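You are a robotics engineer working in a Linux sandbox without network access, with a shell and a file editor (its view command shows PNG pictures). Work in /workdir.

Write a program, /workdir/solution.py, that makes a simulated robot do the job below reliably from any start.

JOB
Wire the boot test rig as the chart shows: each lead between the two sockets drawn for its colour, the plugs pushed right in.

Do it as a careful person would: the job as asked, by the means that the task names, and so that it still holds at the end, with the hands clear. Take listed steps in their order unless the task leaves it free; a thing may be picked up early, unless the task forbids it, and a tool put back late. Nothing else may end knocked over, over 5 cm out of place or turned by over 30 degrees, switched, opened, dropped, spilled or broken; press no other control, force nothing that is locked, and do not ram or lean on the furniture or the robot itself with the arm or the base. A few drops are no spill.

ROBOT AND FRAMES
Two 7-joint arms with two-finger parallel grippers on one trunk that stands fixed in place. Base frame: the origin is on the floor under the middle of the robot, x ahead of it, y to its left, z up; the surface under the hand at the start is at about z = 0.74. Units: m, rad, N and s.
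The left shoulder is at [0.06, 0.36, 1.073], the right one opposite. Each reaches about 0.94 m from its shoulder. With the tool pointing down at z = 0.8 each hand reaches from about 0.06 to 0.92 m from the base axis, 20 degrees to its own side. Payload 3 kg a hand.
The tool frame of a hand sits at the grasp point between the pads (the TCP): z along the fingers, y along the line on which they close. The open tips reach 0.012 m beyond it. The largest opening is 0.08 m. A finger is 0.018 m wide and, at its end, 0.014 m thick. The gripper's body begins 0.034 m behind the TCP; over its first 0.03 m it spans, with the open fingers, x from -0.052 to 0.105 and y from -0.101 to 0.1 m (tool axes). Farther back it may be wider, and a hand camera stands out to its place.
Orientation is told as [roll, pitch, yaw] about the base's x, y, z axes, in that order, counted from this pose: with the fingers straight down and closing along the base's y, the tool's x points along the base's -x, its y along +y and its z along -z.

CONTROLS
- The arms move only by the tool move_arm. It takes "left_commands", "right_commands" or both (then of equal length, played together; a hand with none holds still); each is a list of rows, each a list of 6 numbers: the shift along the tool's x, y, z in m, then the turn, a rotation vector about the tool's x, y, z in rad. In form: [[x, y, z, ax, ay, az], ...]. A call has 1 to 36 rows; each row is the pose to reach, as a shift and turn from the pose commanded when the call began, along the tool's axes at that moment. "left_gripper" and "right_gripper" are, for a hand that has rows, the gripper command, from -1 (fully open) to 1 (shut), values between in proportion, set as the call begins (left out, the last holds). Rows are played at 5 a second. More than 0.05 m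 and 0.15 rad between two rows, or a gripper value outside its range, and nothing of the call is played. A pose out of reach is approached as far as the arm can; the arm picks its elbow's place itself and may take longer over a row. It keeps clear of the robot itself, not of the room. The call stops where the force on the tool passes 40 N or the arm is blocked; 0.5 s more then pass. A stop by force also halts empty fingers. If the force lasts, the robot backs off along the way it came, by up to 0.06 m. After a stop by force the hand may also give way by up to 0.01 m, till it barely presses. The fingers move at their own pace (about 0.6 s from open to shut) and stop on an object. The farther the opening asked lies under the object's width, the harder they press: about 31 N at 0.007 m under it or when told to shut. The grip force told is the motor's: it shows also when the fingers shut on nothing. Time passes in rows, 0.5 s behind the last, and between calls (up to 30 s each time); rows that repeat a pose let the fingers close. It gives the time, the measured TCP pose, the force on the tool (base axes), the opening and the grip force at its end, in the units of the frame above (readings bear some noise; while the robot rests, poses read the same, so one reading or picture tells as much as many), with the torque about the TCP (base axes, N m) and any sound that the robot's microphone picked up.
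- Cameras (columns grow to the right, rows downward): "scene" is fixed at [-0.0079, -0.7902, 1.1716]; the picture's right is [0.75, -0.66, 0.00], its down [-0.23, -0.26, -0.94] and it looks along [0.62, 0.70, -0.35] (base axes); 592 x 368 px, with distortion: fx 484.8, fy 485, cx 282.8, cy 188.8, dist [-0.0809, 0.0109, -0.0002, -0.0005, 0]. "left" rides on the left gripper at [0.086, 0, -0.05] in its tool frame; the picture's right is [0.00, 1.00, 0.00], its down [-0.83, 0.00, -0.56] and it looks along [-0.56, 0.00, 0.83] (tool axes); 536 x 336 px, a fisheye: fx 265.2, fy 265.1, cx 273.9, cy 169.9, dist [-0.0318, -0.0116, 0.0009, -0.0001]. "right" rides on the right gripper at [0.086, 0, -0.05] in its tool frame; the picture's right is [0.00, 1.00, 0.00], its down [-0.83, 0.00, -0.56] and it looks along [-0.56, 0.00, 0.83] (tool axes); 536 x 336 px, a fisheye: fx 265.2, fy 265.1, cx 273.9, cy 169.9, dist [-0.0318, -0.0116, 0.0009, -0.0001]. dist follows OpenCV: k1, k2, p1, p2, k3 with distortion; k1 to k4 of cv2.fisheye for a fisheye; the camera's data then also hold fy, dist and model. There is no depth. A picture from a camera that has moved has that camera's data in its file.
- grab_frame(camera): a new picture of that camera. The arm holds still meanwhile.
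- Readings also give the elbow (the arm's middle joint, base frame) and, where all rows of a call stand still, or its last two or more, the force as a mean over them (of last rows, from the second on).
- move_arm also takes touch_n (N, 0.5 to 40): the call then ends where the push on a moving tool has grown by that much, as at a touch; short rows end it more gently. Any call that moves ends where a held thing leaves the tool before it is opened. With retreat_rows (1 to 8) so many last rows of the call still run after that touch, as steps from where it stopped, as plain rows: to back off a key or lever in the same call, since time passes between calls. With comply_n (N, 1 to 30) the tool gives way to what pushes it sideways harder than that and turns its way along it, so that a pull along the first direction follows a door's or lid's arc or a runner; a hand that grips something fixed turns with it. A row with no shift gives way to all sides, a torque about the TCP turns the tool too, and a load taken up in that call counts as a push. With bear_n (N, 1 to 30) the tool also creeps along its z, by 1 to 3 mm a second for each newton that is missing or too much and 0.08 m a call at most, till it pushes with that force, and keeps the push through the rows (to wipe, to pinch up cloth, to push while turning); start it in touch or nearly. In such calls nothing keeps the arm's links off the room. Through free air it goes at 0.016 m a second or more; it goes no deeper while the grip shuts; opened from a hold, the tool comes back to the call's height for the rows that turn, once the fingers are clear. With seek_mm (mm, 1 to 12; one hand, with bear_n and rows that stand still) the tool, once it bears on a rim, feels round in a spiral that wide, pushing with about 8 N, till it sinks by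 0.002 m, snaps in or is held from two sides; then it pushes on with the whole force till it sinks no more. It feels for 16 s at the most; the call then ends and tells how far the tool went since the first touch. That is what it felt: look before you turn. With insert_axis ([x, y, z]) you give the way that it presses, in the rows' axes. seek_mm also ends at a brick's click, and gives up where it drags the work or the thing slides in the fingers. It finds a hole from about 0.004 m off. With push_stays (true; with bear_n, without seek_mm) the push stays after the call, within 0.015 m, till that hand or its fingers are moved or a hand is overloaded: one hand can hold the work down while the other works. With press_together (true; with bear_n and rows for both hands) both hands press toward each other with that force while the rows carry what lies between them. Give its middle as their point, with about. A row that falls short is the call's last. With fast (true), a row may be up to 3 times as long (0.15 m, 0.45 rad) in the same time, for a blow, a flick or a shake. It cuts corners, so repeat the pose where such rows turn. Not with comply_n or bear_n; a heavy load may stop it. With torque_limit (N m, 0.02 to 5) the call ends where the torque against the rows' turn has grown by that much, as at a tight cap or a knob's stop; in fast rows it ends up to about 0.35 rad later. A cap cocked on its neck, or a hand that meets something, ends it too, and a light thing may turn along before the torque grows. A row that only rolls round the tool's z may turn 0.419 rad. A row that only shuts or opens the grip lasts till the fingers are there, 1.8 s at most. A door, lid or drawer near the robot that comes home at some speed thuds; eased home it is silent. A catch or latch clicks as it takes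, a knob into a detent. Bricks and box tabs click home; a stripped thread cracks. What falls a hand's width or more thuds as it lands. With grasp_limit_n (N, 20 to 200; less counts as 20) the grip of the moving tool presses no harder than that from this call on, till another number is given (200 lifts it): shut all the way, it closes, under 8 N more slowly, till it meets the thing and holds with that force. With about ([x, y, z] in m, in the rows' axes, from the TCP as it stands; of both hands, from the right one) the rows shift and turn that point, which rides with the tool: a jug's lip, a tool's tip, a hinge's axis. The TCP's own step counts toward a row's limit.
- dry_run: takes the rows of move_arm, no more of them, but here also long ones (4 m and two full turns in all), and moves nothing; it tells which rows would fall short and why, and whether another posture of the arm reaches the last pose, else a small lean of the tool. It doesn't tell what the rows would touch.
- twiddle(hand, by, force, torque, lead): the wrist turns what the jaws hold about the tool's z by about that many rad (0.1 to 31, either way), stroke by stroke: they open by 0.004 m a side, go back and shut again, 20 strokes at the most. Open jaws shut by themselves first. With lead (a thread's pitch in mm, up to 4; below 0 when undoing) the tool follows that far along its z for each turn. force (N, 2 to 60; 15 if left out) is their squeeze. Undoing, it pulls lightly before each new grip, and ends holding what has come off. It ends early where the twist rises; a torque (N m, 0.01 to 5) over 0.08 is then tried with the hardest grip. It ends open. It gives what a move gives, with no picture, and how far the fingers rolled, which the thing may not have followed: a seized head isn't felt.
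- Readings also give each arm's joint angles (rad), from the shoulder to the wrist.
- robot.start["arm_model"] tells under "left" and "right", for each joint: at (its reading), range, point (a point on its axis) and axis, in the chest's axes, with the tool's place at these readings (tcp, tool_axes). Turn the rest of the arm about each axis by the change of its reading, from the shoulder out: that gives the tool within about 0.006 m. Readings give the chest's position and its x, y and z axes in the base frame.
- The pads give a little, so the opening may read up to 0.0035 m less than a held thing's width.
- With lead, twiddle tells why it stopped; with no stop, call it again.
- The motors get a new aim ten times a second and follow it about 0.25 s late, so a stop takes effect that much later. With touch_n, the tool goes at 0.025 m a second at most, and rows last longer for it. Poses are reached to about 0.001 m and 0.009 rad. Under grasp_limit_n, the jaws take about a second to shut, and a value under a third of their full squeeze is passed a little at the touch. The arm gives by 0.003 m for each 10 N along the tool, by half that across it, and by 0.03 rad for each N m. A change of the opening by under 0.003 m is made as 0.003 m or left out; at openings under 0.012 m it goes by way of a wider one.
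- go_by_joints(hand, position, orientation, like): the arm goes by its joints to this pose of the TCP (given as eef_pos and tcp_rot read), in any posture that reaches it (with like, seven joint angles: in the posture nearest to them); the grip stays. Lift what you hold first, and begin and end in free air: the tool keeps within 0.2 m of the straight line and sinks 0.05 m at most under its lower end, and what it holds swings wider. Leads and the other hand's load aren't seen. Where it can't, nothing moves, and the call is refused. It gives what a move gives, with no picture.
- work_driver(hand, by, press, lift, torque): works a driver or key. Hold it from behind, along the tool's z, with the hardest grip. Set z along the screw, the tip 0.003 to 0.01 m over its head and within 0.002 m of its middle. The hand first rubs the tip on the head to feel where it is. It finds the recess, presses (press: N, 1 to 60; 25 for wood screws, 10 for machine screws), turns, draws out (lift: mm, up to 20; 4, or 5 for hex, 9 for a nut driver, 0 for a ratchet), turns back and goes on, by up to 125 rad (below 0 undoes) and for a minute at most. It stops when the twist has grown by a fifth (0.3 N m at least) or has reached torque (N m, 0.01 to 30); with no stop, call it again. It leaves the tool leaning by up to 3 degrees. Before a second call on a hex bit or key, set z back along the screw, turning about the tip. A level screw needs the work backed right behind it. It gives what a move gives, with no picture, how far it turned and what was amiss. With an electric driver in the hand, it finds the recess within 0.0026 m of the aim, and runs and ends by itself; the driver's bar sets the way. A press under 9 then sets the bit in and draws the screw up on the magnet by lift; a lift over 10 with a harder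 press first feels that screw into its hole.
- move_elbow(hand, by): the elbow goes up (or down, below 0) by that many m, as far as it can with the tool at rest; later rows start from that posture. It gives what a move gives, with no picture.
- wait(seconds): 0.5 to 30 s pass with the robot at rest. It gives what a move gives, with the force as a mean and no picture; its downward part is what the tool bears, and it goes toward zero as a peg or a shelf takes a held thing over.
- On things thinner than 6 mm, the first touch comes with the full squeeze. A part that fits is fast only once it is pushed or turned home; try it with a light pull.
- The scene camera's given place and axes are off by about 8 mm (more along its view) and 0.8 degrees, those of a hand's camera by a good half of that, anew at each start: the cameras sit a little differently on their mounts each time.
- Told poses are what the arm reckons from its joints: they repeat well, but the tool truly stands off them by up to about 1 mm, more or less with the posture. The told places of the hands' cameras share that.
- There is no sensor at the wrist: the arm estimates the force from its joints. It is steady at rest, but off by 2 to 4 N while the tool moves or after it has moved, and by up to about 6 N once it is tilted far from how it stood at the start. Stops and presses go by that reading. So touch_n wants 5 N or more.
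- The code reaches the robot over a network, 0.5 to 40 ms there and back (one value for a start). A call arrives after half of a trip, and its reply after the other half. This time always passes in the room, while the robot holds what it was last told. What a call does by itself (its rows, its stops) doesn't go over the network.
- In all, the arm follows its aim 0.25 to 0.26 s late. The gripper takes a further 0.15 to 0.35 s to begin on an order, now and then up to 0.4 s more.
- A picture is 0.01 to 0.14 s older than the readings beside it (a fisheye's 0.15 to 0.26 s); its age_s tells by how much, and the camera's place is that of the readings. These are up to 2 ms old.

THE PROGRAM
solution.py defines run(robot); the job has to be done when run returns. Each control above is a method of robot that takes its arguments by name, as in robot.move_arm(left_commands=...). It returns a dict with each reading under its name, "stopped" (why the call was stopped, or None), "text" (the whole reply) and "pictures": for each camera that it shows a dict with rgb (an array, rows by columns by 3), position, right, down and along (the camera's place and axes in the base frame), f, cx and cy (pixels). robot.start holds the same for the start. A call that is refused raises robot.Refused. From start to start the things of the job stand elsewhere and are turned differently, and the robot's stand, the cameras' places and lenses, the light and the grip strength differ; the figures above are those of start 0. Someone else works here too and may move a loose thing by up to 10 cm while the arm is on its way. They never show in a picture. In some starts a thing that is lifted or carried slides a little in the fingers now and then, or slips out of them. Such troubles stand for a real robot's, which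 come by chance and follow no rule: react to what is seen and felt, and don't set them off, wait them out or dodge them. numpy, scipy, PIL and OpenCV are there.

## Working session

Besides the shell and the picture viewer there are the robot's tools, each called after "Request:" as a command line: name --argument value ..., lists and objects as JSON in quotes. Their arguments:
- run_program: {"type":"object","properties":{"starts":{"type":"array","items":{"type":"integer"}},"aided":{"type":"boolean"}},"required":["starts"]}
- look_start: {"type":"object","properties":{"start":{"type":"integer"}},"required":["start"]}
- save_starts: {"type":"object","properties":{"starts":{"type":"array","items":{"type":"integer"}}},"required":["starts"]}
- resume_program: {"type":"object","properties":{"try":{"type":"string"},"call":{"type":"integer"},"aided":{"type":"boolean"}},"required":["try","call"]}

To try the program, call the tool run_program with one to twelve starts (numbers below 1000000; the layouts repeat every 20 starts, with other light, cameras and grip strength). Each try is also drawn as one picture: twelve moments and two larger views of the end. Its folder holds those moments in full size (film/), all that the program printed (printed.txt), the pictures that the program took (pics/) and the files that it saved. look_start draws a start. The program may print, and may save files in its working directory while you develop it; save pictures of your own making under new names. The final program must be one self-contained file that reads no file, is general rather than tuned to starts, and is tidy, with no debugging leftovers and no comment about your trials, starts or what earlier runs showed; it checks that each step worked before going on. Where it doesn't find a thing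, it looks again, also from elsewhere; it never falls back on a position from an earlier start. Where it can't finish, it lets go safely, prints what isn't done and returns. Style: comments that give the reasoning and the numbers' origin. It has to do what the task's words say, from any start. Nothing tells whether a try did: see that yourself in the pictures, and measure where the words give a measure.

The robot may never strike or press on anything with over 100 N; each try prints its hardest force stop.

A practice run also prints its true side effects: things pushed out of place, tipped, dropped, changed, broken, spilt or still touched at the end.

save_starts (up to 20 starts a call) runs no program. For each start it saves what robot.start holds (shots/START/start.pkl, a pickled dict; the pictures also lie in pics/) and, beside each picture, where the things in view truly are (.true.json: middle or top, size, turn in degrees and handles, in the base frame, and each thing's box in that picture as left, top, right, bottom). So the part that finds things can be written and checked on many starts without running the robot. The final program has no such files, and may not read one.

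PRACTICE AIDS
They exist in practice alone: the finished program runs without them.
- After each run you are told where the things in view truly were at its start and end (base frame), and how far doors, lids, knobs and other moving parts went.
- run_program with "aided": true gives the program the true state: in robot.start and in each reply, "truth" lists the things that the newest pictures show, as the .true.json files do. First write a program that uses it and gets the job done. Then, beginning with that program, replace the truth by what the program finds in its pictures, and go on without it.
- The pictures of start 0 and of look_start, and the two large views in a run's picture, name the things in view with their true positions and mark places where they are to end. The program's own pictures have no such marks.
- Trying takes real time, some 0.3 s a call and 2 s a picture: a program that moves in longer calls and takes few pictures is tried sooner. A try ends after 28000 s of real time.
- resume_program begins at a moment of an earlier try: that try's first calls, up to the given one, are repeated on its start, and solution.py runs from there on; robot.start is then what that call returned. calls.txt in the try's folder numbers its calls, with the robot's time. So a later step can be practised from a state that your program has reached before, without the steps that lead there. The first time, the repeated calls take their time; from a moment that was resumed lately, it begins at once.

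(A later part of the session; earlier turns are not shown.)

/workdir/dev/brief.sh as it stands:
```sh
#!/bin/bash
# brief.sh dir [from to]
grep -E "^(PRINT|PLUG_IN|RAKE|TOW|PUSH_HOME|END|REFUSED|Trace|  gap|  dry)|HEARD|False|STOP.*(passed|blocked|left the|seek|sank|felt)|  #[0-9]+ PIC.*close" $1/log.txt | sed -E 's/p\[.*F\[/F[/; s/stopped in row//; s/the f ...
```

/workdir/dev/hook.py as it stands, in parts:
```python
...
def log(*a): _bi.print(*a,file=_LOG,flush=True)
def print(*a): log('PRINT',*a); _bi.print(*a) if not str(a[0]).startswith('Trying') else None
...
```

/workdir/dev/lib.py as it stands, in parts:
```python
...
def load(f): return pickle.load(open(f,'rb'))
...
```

```bash
cd /workdir && for s in 0 1 2 3; do tail -1 runs/008_start$s/log.txt; done; dev/brief.sh runs/008_start0 | grep -v PIC
```

```text
END sim 811.8 calls 795 cpu 98
END sim 1103.4 calls 581 cpu 97
END sim 667.0 calls 363 cpu 48
END sim 1100.4 calls 647 cpu 75
PLUG_IN  <black [0.483, -0.081] -71 s1.00 n40 err -0.3 -0.2 z5.8 0d t90> (dock -)
  #50 89.0 l n2  F[-19.4, 8.6, 4.6] w0.0107 HEARD snap 
  gap (dock -) black 1 -> -0.0005 true [-1.3, 0.7, 0.0]
RAKE  <black [0.541, -0.066] -56 s0.97 n31 err -0.3 -0.4 z5.8 -0d t90>
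PLUG_IN  <black [0.514, -0.051] -41 s1.02 n27 err -0.6 -0.5 z6.8 1d t84> (supply -)
  gap (supply -) black 1 -> 0.0035 true [3.9, -0.3, -1.0]
PUSH_HOME (supply -) black 0.0035
  #109 183.6 l n2  F[-21.0, 4.1, 2.1] w0.0053 HEARD snap 
  gap (supply -) black 1 -> -0.0015 true [-1.1, -0.4, 0.0]
RAKE  <red [0.526, -0.23] 113 s1.06 n40 err 0.7 0.2 z5.8 1d t90>
TOW   <red [0.446, -0.215] 126 s0.88 n40 err -2.7 0.6 z5.8 3d t90> (ammeter A)
  tow -> False 
PLUG_IN  <red [0.446, -0.215] 126 s0.88 n40 err -2.7 0.6 z5.8 3d t90> (ammeter A)
PRINT Trying again: the red plug is not held properly
TOW   <red [0.455, -0.247] 109 s1.07 n40 err -0.6 0.8 z5.8 0d t90> (supply +)
PLUG_IN  <red [0.487, -0.194] -10 s1.07 n24 err 0.0 -0.3 z5.8 1d t90> (ammeter A)
  #180 332.4 r n2  F[-14.7, -2.4, 1.1] w0.0107 HEARD snap 
  gap (ammeter A) red -1 -> -0.0005 true [0.4, 0.4, 0.0]
PLUG_IN  <red [0.535, -0.032] 11 s1.07 n24 err 0.0 -0.4 z5.8 0d t88> (supply +)
  #209 379.0 r n2  F[-12.9, -5.2, 1.9] w0.0107 HEARD snap 
  gap (supply +) red -1 -> -0.0005 true [-0.5, -0.4, 0.0]
PLUG_IN  <yellow [0.429, -0.004] -68 s1.10 n40 err 0.3 0.5 z5.8 -0d t90> (ammeter COM)
  #241 441.6 l n2  F[-14.1, 5.3, 3.5] w0.0107 HEARD snap 
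  gap (ammeter COM) yellow 1 -> -0.0010 true [0.0, -0.4, 0.0]
  dry left hand would fall short: row 5, 6, 7, 8, 9, 10 (row 5: joint 7 at its end (1 is at the shoulder); short by 0.001 m and 0.96 rad
  dry right hand would fall short: row 4, 5, 6, 7 (row 4: the arm would meet the other arm; short by 0.041 m and 0.157 rad; another post
TOW   <yellow [0.343, -0.032] 127 s1.07 n40 err 1.5 0.2 z6.8 0d t86> (dock +)
  tow -> False 
RAKE  <yellow [0.343, -0.032] 127 s1.07 n40 err 1.5 0.2 z6.8 0d t86>
  dry left hand would fall short: row 6, 7, 8, 9 (row 6: joint 2, 7 at its end (1 is at the shoulder); short by 0.002 m and 0.559 rad; a
  dry right hand would fall short: row 4, 5, 6, 7 (row 4: the arm would meet the other arm; short by 0.048 m and 0.209 rad; another post
TOW   <yellow [0.314, -0.041] 146 s1.04 n40 err 0.4 -0.6 z5.8 -1d t85> (dock +)
  dry left hand would fall short: row 6, 7, 8, 9 (row 6: joint 7 at its end (1 is at the shoulder); short by 0.001 m and 0.576 rad; anot
  dry right hand would fall short: row 4, 5, 6, 7, 8, 9, 10 (row 4: the arm would meet the other arm; short by 0.115 m and 0.506 rad; an
  dry left hand would fall short: row 8, 9 (row 8: joint 7 at its end (1 is at the shoulder); short by 0.009 m and 1.117 rad; another po
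  dry right hand would fall short: row 3, 4, 5, 6, 7, 8, 9, 10 (row 3: the arm would meet the other arm; short by 0.117 m and 0.122 rad;
  dry left hand would fall short: row 6, 7, 8, 9 (row 6: joint 2, 7 at its end (1 is at the shoulder); short by 0.001 m and 0.593 rad; a
  dry right hand would fall short: row 4, 5, 6, 7, 10, 11 (row 4: the arm would meet the other arm; short by 0.071 m and 0.332 rad; no c
  dry left hand would fall short: row 9, 10 (row 9: joint 7 at its end (1 is at the shoulder); short by 0.01 m and 1.239 rad; another po
  dry right hand would fall short: row 3, 4, 5, 6, 7, 8, 9, 10 (row 3: the arm would meet the other arm; short by 0.143 m and 0.192 rad;
  dry left hand would fall short: row 6, 7, 8, 9 (row 6: joint 7 at its end (1 is at the shoulder); short by 0.001 m and 0.576 rad; anot
  dry right hand would fall short: row 4, 5, 6, 7, 8, 9, 10, 11 (row 4: the arm would meet the other arm; short by 0.111 m and 0.506 rad
  dry left hand would fall short: row 8, 9 (row 8: joint 7 at its end (1 is at the shoulder); short by 0.008 m and 1.117 rad; another po
  dry right hand would fall short: row 3, 4, 5, 6, 7, 8, 9, 10 (row 3: the arm would meet the other arm; short by 0.111 m and 0.122 rad;
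  dry left hand would fall short: row 6, 7, 8, 9 (row 6: joint 2, 7 at its end (1 is at the shoulder); short by 0.001 m and 0.593 rad; a
  dry right hand would fall short: row 4, 5, 6, 7, 11 (row 4: the arm would meet the other arm; short by 0.068 m and 0.332 rad; no clear
  dry left hand would fall short: row 9, 10 (row 9: joint 7 at its end (1 is at the shoulder); short by 0.01 m and 1.239 rad; another po
  dry right hand would fall short: row 3, 4, 5, 6, 7, 8, 9, 10 (row 3: the arm would meet the other arm; short by 0.14 m and 0.192 rad; 
  tow -> False 
RAKE  <yellow [0.314, -0.041] 146 s1.04 n40 err 0.4 -0.6 z5.8 -1d t85>
  rake -> False 
PRINT Trying again: the yellow plug can't be got at
  dry left hand would fall short: row 6, 7, 8, 9 (row 6: joint 2, 7 at its end (1 is at the shoulder); short by 0.001 m and 0.576 rad; a
  dry right hand would fall short: row 4, 5, 6, 7 (row 4: the arm would meet the other arm; short by 0.047 m and 0.209 rad; another post
TOW   <yellow [0.314, -0.041] 146 s1.03 n40 err 0.4 -0.5 z5.8 -1d t85> (dock +)
  dry left hand would fall short: row 6, 7, 8, 9 (row 6: joint 7 at its end (1 is at the shoulder); short by 0.001 m and 0.576 rad; anot
  dry right hand would fall short: row 4, 5, 6, 7, 8, 9, 10, 11 (row 4: the arm would meet the other arm; short by 0.115 m and 0.506 rad
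  dry left hand would fall short: row 8, 9 (row 8: joint 7 at its end (1 is at the shoulder); short by 0.009 m and 1.117 rad; another po
  dry right hand would fall short: row 3, 4, 5, 6, 7, 8, 9, 10 (row 3: the arm would meet the other arm; short by 0.117 m and 0.122 rad;
  dry left hand would fall short: row 6, 7, 8, 9 (row 6: joint 2, 7 at its end (1 is at the shoulder); short by 0.002 m and 0.593 rad; a
  dry right hand would fall short: row 4, 5, 6, 7, 10, 11 (row 4: the arm would meet the other arm; short by 0.071 m and 0.332 rad; no c
  dry left hand would fall short: row 9, 10 (row 9: joint 7 at its end (1 is at the shoulder); short by 0.01 m and 1.239 rad; another po
  dry right hand would fall short: row 3, 4, 5, 6, 7, 8, 9, 10 (row 3: the arm would meet the other arm; short by 0.143 m and 0.192 rad;
  dry left hand would fall short: row 6, 7, 8, 9 (row 6: joint 7 at its end (1 is at the shoulder); short by 0.001 m and 0.576 rad; anot
  dry right hand would fall short: row 4, 5, 6, 7, 8, 9, 10, 11 (row 4: the arm would meet the other arm; short by 0.11 m and 0.489 rad;
  dry left hand would fall short: row 8, 9 (row 8: joint 7 at its end (1 is at the shoulder); short by 0.008 m and 1.117 rad; another po
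  dry right hand would fall short: row 3, 4, 5, 6, 7, 8, 9, 10 (row 3: the arm would meet the other arm; short by 0.116 m and 0.122 rad;
  dry left hand would fall short: row 6, 7, 8, 9 (row 6: joint 2, 7 at its end (1 is at the shoulder); short by 0.001 m and 0.593 rad; a
  dry right hand would fall short: row 4, 5, 6, 7, 10, 11 (row 4: the arm would meet the other arm; short by 0.068 m and 0.332 rad; no c
  dry left hand would fall short: row 9, 10 (row 9: joint 7 at its end (1 is at the shoulder); short by 0.01 m and 1.239 rad; another po
  dry right hand would fall short: row 3, 4, 5, 6, 7, 8, 9, 10 (row 3: the arm would meet the other arm; short by 0.141 m and 0.192 rad;
  tow -> False 
RAKE  <yellow [0.314, -0.041] 146 s1.03 n40 err 0.4 -0.5 z5.8 -1d t85>
  rake -> False 
PRINT Trying again: the yellow plug can't be got at
  dry left hand would fall short: row 6, 7, 8, 9 (row 6: joint 2, 7 at its end (1 is at the shoulder); short by 0.001 m and 0.576 rad; a
  dry right hand would fall short: row 4, 5, 6, 7 (row 4: the arm would meet the other arm; short by 0.05 m and 0.209 rad; another postu
TOW   <yellow [0.314, -0.04] 146 s1.04 n40 err 0.4 -0.3 z5.8 -1d t85> (dock +)
  dry left hand would fall short: row 6, 7, 8, 9 (row 6: joint 7 at its end (1 is at the shoulder); short by 0.001 m and 0.576 rad; anot
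  dry right hand would fall short: row 4, 5, 6, 7, 8, 9, 10, 11 (row 4: the arm would meet the other arm; short by 0.116 m and 0.524 rad
  dry left hand would fall short: row 8, 9 (row 8: joint 7 at its end (1 is at the shoulder); short by 0.009 m and 1.117 rad; another po
  dry right hand would fall short: row 3, 4, 5, 6, 7, 8, 9, 10 (row 3: the arm would meet the other arm; short by 0.117 m and 0.122 rad;
  dry left hand would fall short: row 6, 7, 8, 9 (row 6: joint 2, 7 at its end (1 is at the shoulder); short by 0.002 m and 0.593 rad; a
  dry right hand would fall short: row 4, 5, 6, 7, 10, 11 (row 4: the arm would meet the other arm; short by 0.073 m and 0.349 rad; no c
  dry left hand would fall short: row 6, 7, 8, 9 (row 6: joint 7 at its end (1 is at the shoulder); short by 0.0 m and 0.576 rad; anothe
  dry right hand would fall short: row 4, 5, 6, 7, 8, 9, 10, 11 (row 4: the arm would meet the other arm; short by 0.113 m and 0.506 rad
  dry left hand would fall short: row 8, 9 (row 8: joint 7 at its end (1 is at the shoulder); short by 0.008 m and 1.117 rad; another po
  dry right hand would fall short: row 3, 4, 5, 6, 7, 8, 9, 10 (row 3: the arm would meet the other arm; short by 0.117 m and 0.122 rad;
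  dry left hand would fall short: row 6, 7, 8, 9 (row 6: joint 2, 7 at its end (1 is at the shoulder); short by 0.001 m and 0.593 rad; a
  dry right hand would fall short: row 4, 5, 6, 7, 10, 11 (row 4: the arm would meet the other arm; short by 0.07 m and 0.332 rad; no cl
  dry left hand would fall short: row 9, 10 (row 9: joint 7 at its end (1 is at the shoulder); short by 0.009 m and 1.239 rad; another p
  dry right hand would fall short: row 3, 4, 5, 6, 7, 8, 9, 10 (row 3: the arm would meet the other arm; short by 0.144 m and 0.192 rad;
  tow -> False 
RAKE  <yellow [0.314, -0.04] 146 s1.04 n40 err 0.4 -0.3 z5.8 -1d t85>
  rake -> False 
PRINT Trying again: the yellow plug can't be got at
  dry left hand would fall short: row 6, 7, 8, 9 (row 6: joint 2, 7 at its end (1 is at the shoulder); short by 0.002 m and 0.559 rad; a
  dry right hand would fall short: row 4, 5, 6, 7 (row 4: the arm would meet the other arm; short by 0.05 m and 0.209 rad; another postu
TOW   <yellow [0.314, -0.041] 146 s1.04 n40 err 0.4 -0.4 z5.8 -1d t85> (dock +)
  dry left hand would fall short: row 6, 7, 8, 9 (row 6: joint 7 at its end (1 is at the shoulder); short by 0.0 m and 0.576 rad; anothe
  dry right hand would fall short: row 4, 5, 6, 7, 8, 9, 10, 11 (row 4: the arm would meet the other arm; short by 0.116 m and 0.524 rad
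  dry left hand would fall short: row 8, 9 (row 8: joint 7 at its end (1 is at the shoulder); short by 0.009 m and 1.117 rad; another po
  dry right hand would fall short: row 3, 4, 5, 6, 7, 8, 9, 10 (row 3: the arm would meet the other arm; short by 0.116 m and 0.122 rad;
  dry left hand would fall short: row 6, 7, 8, 9 (row 6: joint 2, 7 at its end (1 is at the shoulder); short by 0.001 m and 0.593 rad; a
  dry right hand would fall short: row 4, 5, 6, 7, 10, 11 (row 4: the arm would meet the other arm; short by 0.072 m and 0.349 rad; no c
  dry left hand would fall short: row 6, 7, 8, 9 (row 6: joint 7 at its end (1 is at the shoulder); short by 0.0 m and 0.576 rad; anothe
  dry right hand would fall short: row 4, 5, 6, 7, 8, 9, 10, 11 (row 4: the arm would meet the other arm; short by 0.111 m and 0.506 rad
  dry left hand would fall short: row 8, 9 (row 8: joint 7 at its end (1 is at the shoulder); short by 0.008 m and 1.1 rad; another post
  dry right hand would fall short: row 3, 4, 5, 6, 7, 8, 9, 10 (row 3: the arm would meet the other arm; short by 0.112 m and 0.122 rad;
  dry left hand would fall short: row 6, 7, 8, 9 (row 6: joint 2, 7 at its end (1 is at the shoulder); short by 0.001 m and 0.593 rad; a
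  dry right hand would fall short: row 4, 5, 6, 7, 10, 11 (row 4: the arm would meet the other arm; short by 0.07 m and 0.332 rad; no cl
  dry left hand would fall short: row 9, 10 (row 9: joint 7 at its end (1 is at the shoulder); short by 0.01 m and 1.239 rad; another po
  dry right hand would fall short: row 3, 4, 5, 6, 7, 8, 9, 10 (row 3: the arm would meet the other arm; short by 0.143 m and 0.192 rad;
  tow -> False 
RAKE  <yellow [0.314, -0.041] 146 s1.04 n40 err 0.4 -0.4 z5.8 -1d t85>
  rake -> False 
PRINT Trying again: the yellow plug can't be got at
  dry left hand would fall short: row 6, 7, 8, 9 (row 6: joint 2, 7 at its end (1 is at the shoulder); short by 0.002 m and 0.559 rad; a
  dry right hand would fall short: row 4, 5, 6, 7 (row 4: the arm would meet the other arm; short by 0.047 m and 0.209 rad; another post
TOW   <yellow [0.314, -0.04] 146 s1.04 n40 err 0.2 -0.4 z5.8 -1d t85> (dock +)
  dry left hand would fall short: row 6, 7, 8, 9 (row 6: joint 7 at its end (1 is at the shoulder); short by 0.0 m and 0.576 rad; anothe
  dry right hand would fall short: row 4, 5, 6, 7, 8, 9, 10, 11 (row 4: the arm would meet the other arm; short by 0.115 m and 0.506 rad
  dry left hand would fall short: row 8, 9 (row 8: joint 7 at its end (1 is at the shoulder); short by 0.009 m and 1.117 rad; another po
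  dry right hand would fall short: row 3, 4, 5, 6, 7, 8, 9, 10 (row 3: the arm would meet the other arm; short by 0.114 m and 0.122 rad;
  dry left hand would fall short: row 6, 7, 8, 9 (row 6: joint 2, 7 at its end (1 is at the shoulder); short by 0.001 m and 0.593 rad; a
  dry right hand would fall short: row 4, 5, 6, 7, 10, 11 (row 4: the arm would meet the other arm; short by 0.072 m and 0.349 rad; no c
  dry left hand would fall short: row 6, 7, 8, 9 (row 6: joint 7 at its end (1 is at the shoulder); short by 0.0 m and 0.576 rad; anothe
  dry right hand would fall short: row 4, 5, 6, 7, 8, 9, 10, 11 (row 4: the arm would meet the other arm; short by 0.111 m and 0.506 rad
  dry left hand would fall short: row 8, 9 (row 8: joint 7 at its end (1 is at the shoulder); short by 0.008 m and 1.117 rad; another po
  dry right hand would fall short: row 3, 4, 5, 6, 7, 8, 9, 10 (row 3: the arm would meet the other arm; short by 0.111 m and 0.122 rad;
  dry left hand would fall short: row 6, 7, 8, 9 (row 6: joint 2, 7 at its end (1 is at the shoulder); short by 0.002 m and 0.593 rad; a
  dry right hand would fall short: row 4, 5, 6, 7, 10, 11 (row 4: the arm would meet the other arm; short by 0.07 m and 0.332 rad; no cl
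  dry left hand would fall short: row 9, 10 (row 9: joint 7 at its end (1 is at the shoulder); short by 0.009 m and 1.239 rad; another p
  dry right hand would fall short: row 3, 4, 5, 6, 7, 8, 9, 10 (row 3: the arm would meet the other arm; short by 0.142 m and 0.192 rad;
  tow -> False 
RAKE  <yellow [0.314, -0.04] 146 s1.04 n40 err 0.2 -0.4 z5.8 -1d t85>
  rake -> False 
PRINT Trying again: the yellow plug can't be got at
  dry left hand would fall short: row 6, 7, 8, 9 (row 6: joint 2, 7 at its end (1 is at the shoulder); short by 0.002 m and 0.559 rad; a
  dry right hand would fall short: row 4, 5, 6, 7 (row 4: the arm would meet the other arm; short by 0.047 m and 0.209 rad; another post
TOW   <yellow [0.314, -0.04] 146 s1.04 n40 err -0.1 -0.4 z5.8 -1d t85> (dock +)
  dry left hand would fall short: row 6, 7, 8, 9 (row 6: joint 7 at its end (1 is at the shoulder); short by 0.0 m and 0.576 rad; anothe
  dry right hand would fall short: row 4, 5, 6, 7, 8, 9, 10, 11 (row 4: the arm would meet the other arm; short by 0.115 m and 0.506 rad
  dry left hand would fall short: row 8, 9 (row 8: joint 7 at its end (1 is at the shoulder); short by 0.009 m and 1.117 rad; another po
  dry right hand would fall short: row 3, 4, 5, 6, 7, 8, 9, 10 (row 3: the arm would meet the other arm; short by 0.117 m and 0.122 rad;
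  dry left hand would fall short: row 6, 7, 8, 9 (row 6: joint 2, 7 at its end (1 is at the shoulder); short by 0.001 m and 0.593 rad; a
  dry right hand would fall short: row 4, 5, 6, 7, 10, 11 (row 4: the arm would meet the other arm; short by 0.071 m and 0.332 rad; no c
  dry left hand would fall short: row 6, 7, 8, 9 (row 6: joint 7 at its end (1 is at the shoulder); short by 0.0 m and 0.576 rad; anothe
  dry right hand would fall short: row 4, 5, 6, 7, 8, 9, 10, 11 (row 4: the arm would meet the other arm; short by 0.111 m and 0.506 rad
  dry left hand would fall short: row 8, 9 (row 8: joint 7 at its end (1 is at the shoulder); short by 0.008 m and 1.117 rad; another po
  dry right hand would fall short: row 3, 4, 5, 6, 7, 8, 9, 10 (row 3: the arm would meet the other arm; short by 0.116 m and 0.122 rad;
  dry left hand would fall short: row 6, 7, 8, 9 (row 6: joint 2, 7 at its end (1 is at the shoulder); short by 0.002 m and 0.593 rad; a
  dry right hand would fall short: row 4, 5, 6, 7, 10, 11 (row 4: the arm would meet the other arm; short by 0.068 m and 0.332 rad; no c
  dry left hand would fall short: row 9, 10 (row 9: joint 7 at its end (1 is at the shoulder); short by 0.01 m and 1.239 rad; another po
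  dry right hand would fall short: row 3, 4, 5, 6, 7, 8, 9, 10 (row 3: the arm would meet the other arm; short by 0.142 m and 0.192 rad;
  tow -> False 
RAKE  <yellow [0.314, -0.04] 146 s1.04 n40 err -0.1 -0.4 z5.8 -1d t85>
  rake -> False 
PRINT Trying again: the yellow plug can't be got at
PLUG_IN  <white [0.34, -0.213] 107 s1.14 n40 err -0.6 0.1 z3.8 0d t90> (supply USB)
  #409 557.8 r n2  F[-15.7, -5.4, 3.1] w0.0151 HEARD snap 
  gap (supply USB) white -1 -> 0.0005 true [-0.5, -0.4, 0.0]
TOW   <white [0.385, -0.187] -14 s1.14 n40 err -0.8 -0.3 z4.8 -0d t89> (dock USB)
  #428 595.7 r n25 {'touch_n': 6.0} F[0.8, -1.2, -0.4] w0.0025  STOP 25 (right): the force on the tool passed its limit at 40 N (the readings are from after the stop)
PLUG_IN  <white [0.455, -0.331] -39 s1.13 n40 err -1.9 -0.0 z3.8 0d t90> (dock USB)
  #453 638.2 r n2  F[-13.5, 0.4, 1.9] w0.0151 HEARD snap 
  gap (dock USB) white -1 -> 0.0005 true [-0.5, 0.5, 0.0]
  gap (dock -) black -1 -> -0.0010 true [-1.3, 0.7, 0.0]
  gap (supply -) black -1 -> -0.0005 true [-1.1, -0.4, 0.0]
  gap (supply +) red -1 -> -0.0005 true [-0.5, -0.4, 0.0]
  gap (ammeter A) red -1 -> -0.0005 true [0.5, -0.6, 0.0]
  gap (ammeter COM) yellow -1 -> -0.0010 true [0.0, -0.4, 0.0]
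  gap (supply USB) white -1 -> 0.0005 true [-0.5, -0.4, 0.0]
  gap (dock USB) white -1 -> 0.0005 true [-0.5, 0.5, 0.0]
  dry left hand would fall short: row 5, 6, 7, 8 (row 5: joint 2, 7 at its end (1 is at the shoulder); short by 0.002 m and 0.925 rad; a
  dry right hand would fall short: row 5, 6, 7, 8, 11, 12 (row 5: the arm would meet the other arm; short by 0.06 m and 0.349 rad; no cl
TOW   <yellow [0.388, -0.105] 162 s1.09 n40 err 1.0 -0.5 z5.8 1d t91> (dock +)
  dry left hand would fall short: row 5, 6, 7, 8 (row 5: joint 7 at its end (1 is at the shoulder); short by 0.001 m and 0.855 rad; anot
  dry right hand would fall short: row 5, 6, 7, 8, 9, 10, 11, 12 (row 5: the arm would meet the other arm; short by 0.075 m and 0.419 ra
  dry left hand would fall short: row 8, 9 (row 8: joint 7 at its end (1 is at the shoulder); short by 0.006 m and 1.169 rad; another po
```

View /workdir/runs/008_start0/film.png

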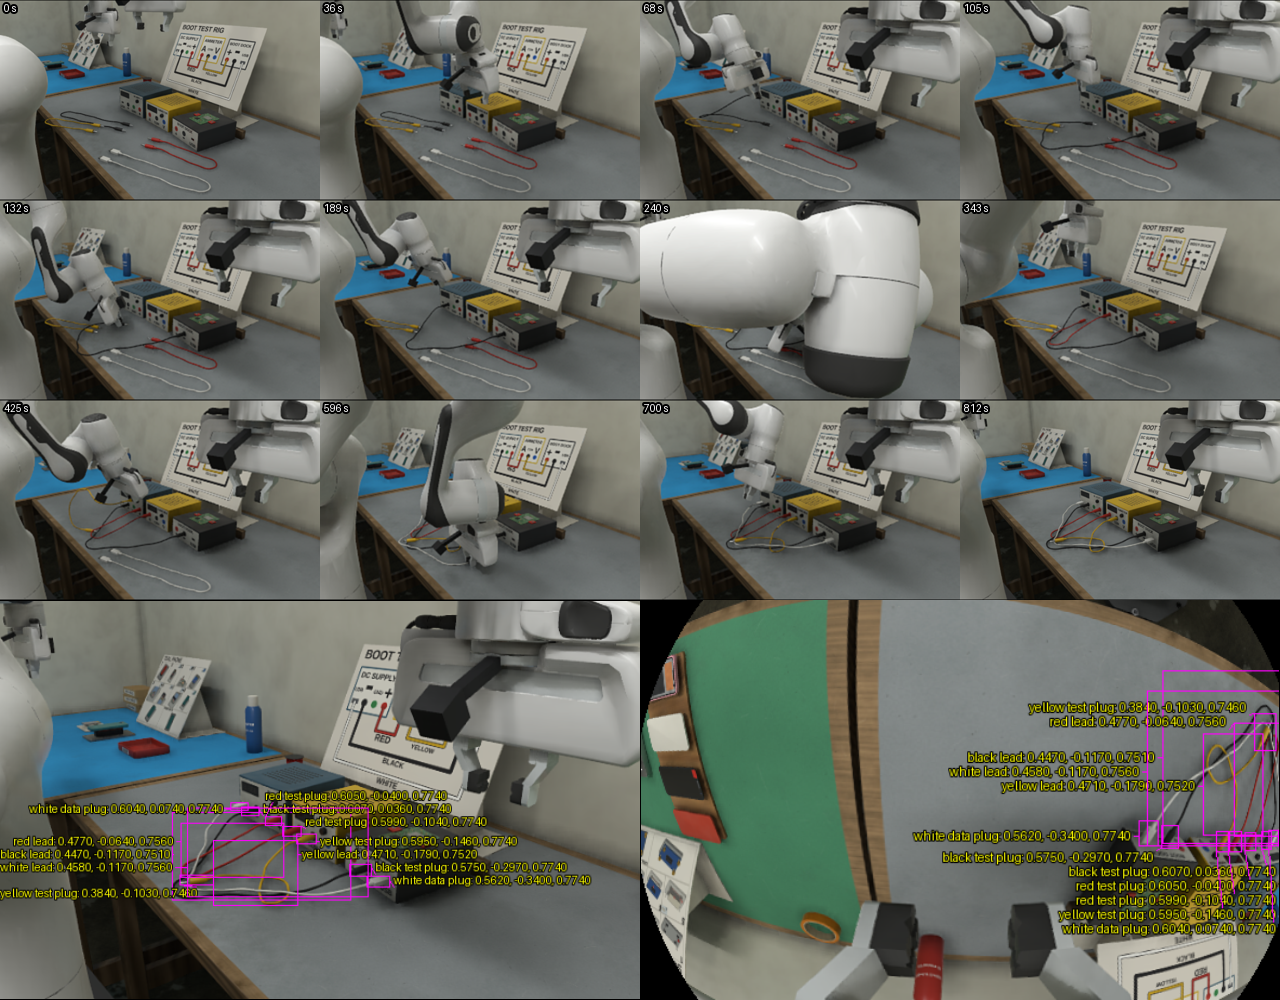

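```bash
cd /workdir && cat > dev/brief.sh <<'E'
#!/bin/bash
# brief.sh dir [from to]
grep -E "^(PRINT|PLUG_IN|RAKE|TOW|FLIP|PUSH_HOME|END|REFUSED|Trace|  gap|  felt F)|HEARD|(rake|tow|follow).*False|STOP.*(passed|blocked|left the|seek|sank|felt)" $1/log.txt | sed -E 's/p\[.*F\[/F[/; s/stopped in row//; s/the force on the tool changed by as much as was asked/touch/; s/the force on the tool passed its limit at/LIMIT/; s/\(the readings.*//; s/ err [^>]*>/>/; s/PRINT Trying again:/!/' | cut -c1-110 | sed -n "${2:-1},${3:-60}p"
E
dev/brief.sh runs/008_start1; echo; dev/brief.sh runs/008_start2
```

```text
RAKE  <black [0.63, 0.037] -97 s1.01 n40>
  rake -> False 
TOW   <black [0.63, 0.037] -97 s1.01 n40> (supply -)
  tow -> False 
RAKE  <black [0.63, 0.037] -97 s1.01 n40>
  rake -> False 
! the black plug can't be got at
RAKE  <black [0.583, 0.042] -97 s1.02 n40>
RAKE  <black [0.63, 0.037] -97 s1.00 n40>
  rake -> False 
TOW   <black [0.63, 0.037] -97 s1.00 n40> (supply -)
  tow -> False 
RAKE  <black [0.63, 0.037] -97 s1.00 n40>
  rake -> False 
! the black plug can't be got at
RAKE  <black [0.63, 0.037] -96 s1.02 n40>
  rake -> False 
TOW   <black [0.63, 0.037] -96 s1.02 n40> (supply -)
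  tow -> False 
RAKE  <black [0.63, 0.037] -96 s1.02 n40>
  rake -> False 
! the black plug can't be got at
RAKE  <black [0.631, 0.037] -97 s0.99 n40>
  rake -> False 
TOW   <black [0.631, 0.037] -97 s0.99 n40> (supply -)
  tow -> False 
RAKE  <black [0.631, 0.037] -97 s0.99 n40>
  rake -> False 
! the black plug can't be got at
RAKE  <black [0.631, 0.037] -97 s0.99 n40>
  rake -> False 
TOW   <black [0.631, 0.037] -97 s0.99 n40> (supply -)
  tow -> False 
RAKE  <black [0.631, 0.037] -97 s0.99 n40>
  rake -> False 
! the black plug can't be got at
RAKE  <black [0.631, 0.037] -97 s0.95 n40>
  rake -> False 
TOW   <black [0.631, 0.037] -97 s0.95 n40> (supply -)
  tow -> False 
RAKE  <black [0.631, 0.037] -97 s0.95 n40>
  rake -> False 
! the black plug can't be got at
RAKE  <black [0.631, 0.037] -96 s1.04 n40>
  rake -> False 
TOW   <black [0.631, 0.037] -96 s1.04 n40> (supply -)
  tow -> False 
RAKE  <black [0.631, 0.037] -96 s1.04 n40>
  rake -> False 
! the black plug can't be got at
TOW   <red [0.533, -0.149] 95 s1.07 n40> (supply +)
PLUG_IN  <red [0.579, 0.067] 9 s1.07 n26> (supply +)
  #111 209.5 r n2  F[-15.1, -3.1, 0.1] w0.0108 HEARD snap 
  gap (supply +) red -1 -> -0.0010 true [-0.5, 0.0, 0.0]
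PLUG_IN  <red [0.602, -0.102] -35 s1.06 n32> (ammeter A)
  #142 258.0 r n2  F[-25.6, -6.1, 5.6] w0.011 HEARD snap 
  gap (ammeter A) red -1 -> -0.0005 true [-0.5, 1.0, 0.0]
PLUG_IN  <yellow [0.472, 0.092] -103 s1.09 n40> (dock +)
  #173 315.4 l n2  F[-12.3, 6.7, 2.8] w0.0106 HEARD snap 
  gap (dock +) yellow 1 -> -0.0005 true [-1.4, -0.9, 0.0]

PLUG_IN  <black [0.501, 0.012] -79 s0.97 n40> (dock -)
  #47 87.1 l n2  F[-8.5, 7.4, 2.7] w0.0105 HEARD snap 
  gap (dock -) black 1 -> -0.0010 true [0.2, 0.6, 0.0]
PLUG_IN  <black [0.567, 0.011] 21 s1.01 n28> (supply -)
  #76 133.6 l n2  F[-13.7, 2.7, 3.7] w0.0105 HEARD snap 
  gap (supply -) black 1 -> -0.0010 true [-0.9, -1.0, 0.0]
RAKE  <red [0.518, -0.149] 97 s1.07 n40>
PLUG_IN  <red [0.49, -0.147] 102 s1.06 n40> (supply +)
  #116 210.5 r n2  F[-9.1, -2.8, 0.7] w0.0105 HEARD snap 
  gap (supply +) red -1 -> 0.0005 true [0.7, -0.8, 0.0]
RAKE  <red [0.597, -0.053] 46 s1.07 n32>
TOW   <red [0.527, -0.039] 79 s1.02 n40> (ammeter A)
RAKE  <red [0.611, -0.075] 6 s1.07 n25>
  rake -> False 
TOW   <red [0.611, -0.075] 6 s1.07 n25> (ammeter A)
PLUG_IN  <red [0.573, -0.147] -3 s1.06 n23> (ammeter A)
  #189 357.2 r n2  F[-27.4, -4.8, 0.3] w0.0109 HEARD snap 
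  gap (ammeter A) red -1 -> 0.0000 true [0.2, 0.9, 0.0]
PLUG_IN  <yellow [0.451, -0.122] -73 s1.04 n40> (ammeter COM)
  #220 416.3 l n2  F[-13.8, 5.2, 3.4] w0.0105 HEARD snap 
  gap (ammeter COM) yellow 1 -> 0.0005 true [0.2, 0.2, 0.0]
TOW   <yellow [0.401, -0.136] -68 s1.09 n40> (dock +)
PLUG_IN  <yellow [0.519, -0.199] -1 s1.08 n40> (dock +)
  #265 498.1 l n2  F[-9.6, 4.4, 2.7] w0.0105 HEARD snap 
  gap (dock +) yellow 1 -> 0.0000 true [-0.3, -0.7, 0.0]
PLUG_IN  <white [0.402, -0.237] 95 s1.13 n40> (supply USB)
  #295 553.7 r n2  F[-14.7, -4.7, 2.1] w0.0149 HEARD snap 
  gap (supply USB) white -1 -> -0.0010 true [-0.1, -0.4, 0.0]
TOW   <white [0.462, -0.228] -32 s1.12 n40> (dock USB)
  #314 591.9 r n25 {'touch_n': 6.0} F[-1.4, -0.7, -1.4] w0.0023  STOP 25 (right): LIMIT 40 N 
PLUG_IN  <white [0.488, -0.318] -1 s1.13 n40> (dock USB)
  #338 631.5 r n2  F[-9.1, -1.2, -1.2] w0.0149 HEARD snap 
  gap (dock USB) white -1 -> 0.0015 true [1.7, -1.7, 0.0]
  gap (dock -) black -1 -> -0.0005 true [-0.6, -1.5, 0.0]
  gap (supply -) black -1 -> -0.0005 true [-0.8, 0.0, 0.0]
  gap (supply +) red -1 -> 0.0000 true [-0.2, -0.7, 0.0]
  gap (ammeter A) red -1 -> 0.0000 true [0.2, 0.9, 0.0]
  gap (dock +) yellow -1 -> -0.0005 true [-0.3, -0.7, 0.0]
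  gap (ammeter COM) yellow -1 -> 0.0005 true [0.2, 0.2, 0.0]
  gap (dock USB) white -1 -> 0.0015 true [1.7, -1.7, 0.0]
  gap (supply USB) white -1 -> 0.0000 true [-0.1, -0.4, 0.0]
PRINT All eight plugs are home.
END sim 667.0 calls 363 cpu 48
```

```bash
cd /workdir && dev/brief.sh runs/008_start3 1 70
```

```text
RAKE  <black [0.658, 0.084] -63 s0.88 n40>
PLUG_IN  <black [0.578, 0.044] -84 s0.81 n40> (dock -)
! the black plug is not held properly
PLUG_IN  <black [0.577, 0.045] -84 s0.84 n40> (dock -)
! the black plug is not held properly
PLUG_IN  <black [0.577, 0.045] -85 s0.83 n40> (dock -)
! the black plug is not held properly
PLUG_IN  <black [0.575, 0.044] -88 s0.84 n40> (dock -)
! the black plug is not held properly
PLUG_IN  <black [0.574, 0.043] -89 s0.87 n40> (dock -)
! the black plug is not held properly
PLUG_IN  <black [0.572, 0.043] -91 s0.84 n40> (dock -)
! the black plug is not held properly
PLUG_IN  <black [0.571, 0.043] -89 s0.86 n40> (dock -)
! the black plug is not held properly
PLUG_IN  <red [0.578, -0.068] 77 s1.05 n40> (supply +)
  #151 337.4 r n2  F[-16.3, -4.4, 1.3] w0.0106 HEARD snap 
  gap (supply +) red -1 -> -0.0005 true [-0.5, -0.1, 0.0]
PLUG_IN  <red [0.651, -0.064] -35 s1.06 n36> (ammeter A)
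  gap (ammeter A) red -1 -> 0.0040 true [3.8, 0.3, 1.0]
PUSH_HOME (ammeter A) red 0.0040
  #205 419.8 r n2  F[-20.8, -3.8, 1.3] w0.0059 HEARD snap 
  gap (ammeter A) red -1 -> -0.0010 true [-0.5, 1.0, 0.0]
TOW   <yellow [0.573, 0.143] -101 s1.10 n40> (ammeter COM)
PLUG_IN  <yellow [0.616, -0.016] 18 s1.09 n24> (dock +)
  #250 513.6 l n2  F[-8.0, 2.6, 2.1] w0.0109 HEARD snap 
  gap (dock +) yellow 1 -> 0.0000 true [-0.3, -0.2, 0.0]
TOW   <yellow [0.513, 0.107] 63 s1.09 n40> (ammeter COM)
PLUG_IN  <yellow [0.645, -0.043] -17 s1.08 n25> (ammeter COM)
  gap (ammeter COM) yellow 1 -> 0.0125 true [12.5, 1.0, 2.0]
PUSH_HOME (ammeter COM) yellow 0.0125
  gap (ammeter COM) yellow 1 -> 0.0105 true [10.5, 1.0, 2.0]
  gap (ammeter COM) yellow -1 -> 0.0100 true [10.5, 1.0, 2.0]
PUSH_HOME (ammeter COM) yellow 0.0100
  gap (ammeter COM) yellow 1 -> 0.0110 true [10.5, 1.0, 2.0]
  gap (ammeter COM) yellow -1 -> 0.0100 true [10.5, 1.0, 2.0]
! the yellow plug stands out by 10 mm
  gap (ammeter COM) yellow 1 -> 0.0105 true [10.5, 1.0, 2.0]
  gap (ammeter COM) yellow -1 -> 0.0100 true [10.5, 1.0, 2.0]
PUSH_HOME (ammeter COM) yellow 0.0100
  gap (ammeter COM) yellow 1 -> 0.0110 true [10.5, 1.0, 2.0]
  gap (ammeter COM) yellow -1 -> 0.0100 true [10.5, 1.0, 2.0]
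PUSH_HOME (ammeter COM) yellow 0.0100
  #381 713.7 l n2  F[-6.2, 1.6, 6.3] w0.0022  STOP 2 (left): LIMIT 41 N 
  gap (ammeter COM) yellow 1 -> 0.0090 true [9.5, 1.0, 1.0]
  gap (ammeter COM) yellow -1 -> 0.0090 true [9.5, 1.0, 1.0]
! the yellow plug stands out by 9 mm
  gap (ammeter COM) yellow 1 -> 0.0090 true [9.5, 1.0, 1.0]
  gap (ammeter COM) yellow -1 -> 0.0090 true [9.5, 1.0, 1.0]
PUSH_HOME (ammeter COM) yellow 0.0090
  gap (ammeter COM) yellow 1 -> 0.0070 true [7.5, 1.0, 1.0]
  gap (ammeter COM) yellow -1 -> 0.0065 true [7.5, 1.0, 1.0]
PUSH_HOME (ammeter COM) yellow 0.0065
  #419 764.3 l n2  F[-3.9, -0.8, 3.1] w0.0022  STOP 2 (left): LIMIT 44 N 
  gap (ammeter COM) yellow 1 -> 0.0035 true [4.5, 1.0, 0.0]
  gap (ammeter COM) yellow -1 -> 0.0030 true [4.5, 1.0, 0.0]
! the yellow plug stands out by 3 mm
  gap (ammeter COM) yellow 1 -> 0.0035 true [4.5, 1.0, 0.0]
  gap (ammeter COM) yellow -1 -> 0.0030 true [4.5, 1.0, 0.0]
PUSH_HOME (ammeter COM) yellow 0.0035
  gap (ammeter COM) yellow 1 -> 0.0025 true [3.5, 1.0, 0.0]
  gap (ammeter COM) yellow -1 -> 0.0025 true [3.5, 1.0, 0.0]
PUSH_HOME (ammeter COM) yellow 0.0035
  #457 813.8 l n2  F[-27.3, 4.0, 9.8] w0.0056 HEARD snap 
  gap (ammeter COM) yellow 1 -> -0.0010 true [-0.5, 1.0, 0.0]
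TOW   <white [0.477, -0.04] 73 s1.10 n40> (supply USB)
  tow -> False 
RAKE  <white [0.477, -0.04] 73 s1.10 n40>
  #478 849.0 r n6  F[-1.4, 0.4, -2.5] w0.0 HEARD thud, thud, thud 
! no loose white plug is in sight
```

```bash
cd /workdir && cat dev/lib.py && python - <<'E'
import pickle,numpy as np
d=pickle.load(open('shots/0/start.pkl','rb'))
for s in ('left','right'):
    m=d['arm_model'][s]
    print(s, m if not isinstance(m,dict) else {k:v for k,v in m.items() if k!='joints'})
    for j in m['joints']: print('  ',j)
E
grep -m3 -A0 "dry left" runs/008_start0/log.txt; grep -B3 -A8 "^TOW   <white" runs/008_start3/log.txt | cut -c1-200 | head -30
```

```text
import sys,glob,time,pickle,os
exec(''.join(open(f).read() for f in sorted(glob.glob('/workdir/src/*.py'))))
def load(f): return pickle.load(open(f,'rb'))
NM={'bench supply':'supply','ammeter':'ammeter','boot dock':'dock'}
def tpose(T): return {NM[t['name']]:np.r_[(np.array(t['centre'])-0.08*heading(np.radians(t['yaw']+90)))[:2],np.radians(t['yaw']+90)] for t in T if t['name'] in NM}
def restore(f):
    d=load(f); rig=Rig(); rig.__dict__.update(d['rig']); rig.faces={n:Face(0,f[0.002],f[0.001]) if isinstance(f,dict) else Face(*f) for n,f in rig.faces.items()}; return d,rig,View(d['pic'],d['mount'],d['last'][d['cam']+'_gripper_width'])
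def tool(d):
    h=d['cam']; return np.array(d['last'][h+'_eef_pos']),Rotation.from_euler('xyz',d['last'][h+'_tcp_rot']).as_matrix()@tool_axes(0,0)
left {'at': [0.36861, 0.08029, 0.09739, 2.08026, -0.00942, 0.98122, 0.47089], 'range': [[-2.86234, 2.86234], [-1.72788, 1.72788], [-2.86234, 2.86234], [0.10472, 3.03687], [-2.86234, 2.86234], [-0.57596, 3.12414], [-3.64774, 2.07694]], 'point': [[0.06, 0.36, 0.0], [0.06, 0.36, 0.0], [0.0837, 0.3509, 0.315], [0.1571, 0.3139, 0.3084], [0.4828, 0.149, 0.1635], [0.4828, 0.149, 0.1635], [0.5613, 0.109, 0.0565]], 'axis': [[0.0, 0.0, -1.0], [0.3603, 0.9329, 0.0], [-0.0749, 0.0289, -0.9968], [0.449, 0.8935, -0.0078], [-0.7408, 0.3771, 0.5558], [0.4536, 0.8912, 0.0], [-0.0002, 0.0001, 1.0]], 'slides': [False, False, False, False, False, False, False], 'tcp': [0.5613, 0.109, -0.0435], 'tool_axes': [[-1.0, 0.0, -0.0002], [0.0, 1.0, -0.0001], [0.0002, -0.0001, -1.0]]}
  dry left hand would fall short: row 5, 6, 7, 8, 9, 10 (row 5: joint 7 at its end (1 is at the shoulder); short by 0.001 m and 0.96 rad
--
  dry left hand would fall short: row 6, 7, 8, 9 (row 6: joint 2, 7 at its end (1 is at the shoulder); short by 0.002 m and 0.559 rad; a
--
  dry left hand would fall short: row 6, 7, 8, 9 (row 6: joint 7 at its end (1 is at the shoulder); short by 0.001 m and 0.576 rad; anot
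  dry right hand would fall short: row 8 (row 8: the arm is stretched; short by 0.011 m and 0.0 rad; no clear posture reaches the last p
  dry left hand would fall short: row 4, 5, 6, 7, 8, 9 (row 4: the arm would meet the other arm; short by 0.153 m and 0.314 rad; another
  hand_for white [0.475, -0.046, 0.754, 1.283, 0.436] [0.704, 0.21, 0.784, 0.041, 0.436] -> None 
TOW   <white [0.477, -0.04] 73 s1.10 n40 err -0.3 -0.8 z4.8 -1d t90> (supply USB)
  tow -> False 
RAKE  <white [0.477, -0.04] 73 s1.10 n40 err -0.3 -0.8 z4.8 -1d t90>
TOUCH_DOWN [0.498, -0.054, 0.751, 0.004, 0.0] 0.0000
  #473 837.3 r n6 {'right_gripper': 1.0} p[0.4989, -0.0536, 0.8741] r[0.0, 0.0, -0.0] F[-0.6, -1.0, -1.0] w0.0  
  #474 842.7 r n24 {'touch_n': 10.0} p[0.4978, -0.0538, 0.7554] r[-0.0, 0.0, 0.0] F[-2.4, -1.3, -0.1] w0.0  
  #475 844.4 r n9 {'touch_n': 6.0} p[0.4979, -0.054, 0.7522] r[-0.0, 0.0, 0.0] F[-2.5, -1.1, 0.3] w0.0  STOP 6 (right): touch
  #476 846.5 r n8 {'touch_n': 10.0} p[0.4658, -0.0541, 0.7533] r[-0.0, 0.0, 0.0] F[0.8, -1.6, -2.8] w0.0  
  #477 847.2 r n1  p[0.4694, -0.0545, 0.7569] r[-0.0, 0.0, 0.0] F[-1.6, -1.2, -0.9] w0.0  Traceback (most recent call last):
  File "<stdin>", line 6, in <module>
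KeyError: 'joints'
```

```bash
cd /workdir && cat dev/show.py; grep -B8 "^TOW   <white" runs/008_start3/log.txt | grep PIC; grep -m3 PIC runs/008_start3/log.txt | tail -1; grep "PIC.*\(close\|overview\)" runs/008_start3/log.txt | head -8; grep "PIC.*\(close\|overview\)" runs/008_start1/log.txt | head -6
```

```text
import pickle,sys,cv2,numpy as np,os
# show.py out scale cols files...
out,sc,cols=sys.argv[1],float(sys.argv[2]),int(sys.argv[3]); ims=[]
for f in sys.argv[4:]:
    im=pickle.load(open(f,'rb'))['pic']['rgb'][:,:,::-1].copy() if f.endswith('pkl') else cv2.imread(f)
    im=cv2.resize(im,(int(536*sc),int(336*sc)),interpolation=cv2.INTER_CUBIC)
    cv2.putText(im,os.path.basename(f)[:-4],(5,18),0,0.55,(0,255,255),1); ims.append(im)
while len(ims)%cols: ims.append(ims[0]*0)
cv2.imwrite(out,np.vstack([np.hstack(ims[i:i+cols]) for i in range(0,len(ims),cols)]))
  #469 PIC s073_right_close_view
  #8 PIC s002_left_calibrate
  #28 PIC s010_left_overview
  #30 PIC s011_left_close_view
  #39 PIC s012_left_overview
  #41 PIC s013_left_close_view
  #51 PIC s014_left_overview
  #53 PIC s015_left_close_view
  #63 PIC s016_left_overview
  #65 PIC s017_left_close_view
  #28 PIC s010_left_overview
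  #30 PIC s011_left_close_view
  #32 PIC s012_left_overview
  #34 PIC s013_left_close_view
  #43 PIC s014_left_overview
  #45 PIC s015_left_close_view
```

```bash
cd /workdir && python dev/show.py v/a.png 1.2 2 runs/008_start3/s0{10_left_overview,13_left_close_view,72_right_overview,73_right_close_view}.pkl runs/008_start1/s0{10_left_overview,15_left_close_view}.pkl
```

```text
(no output)
```

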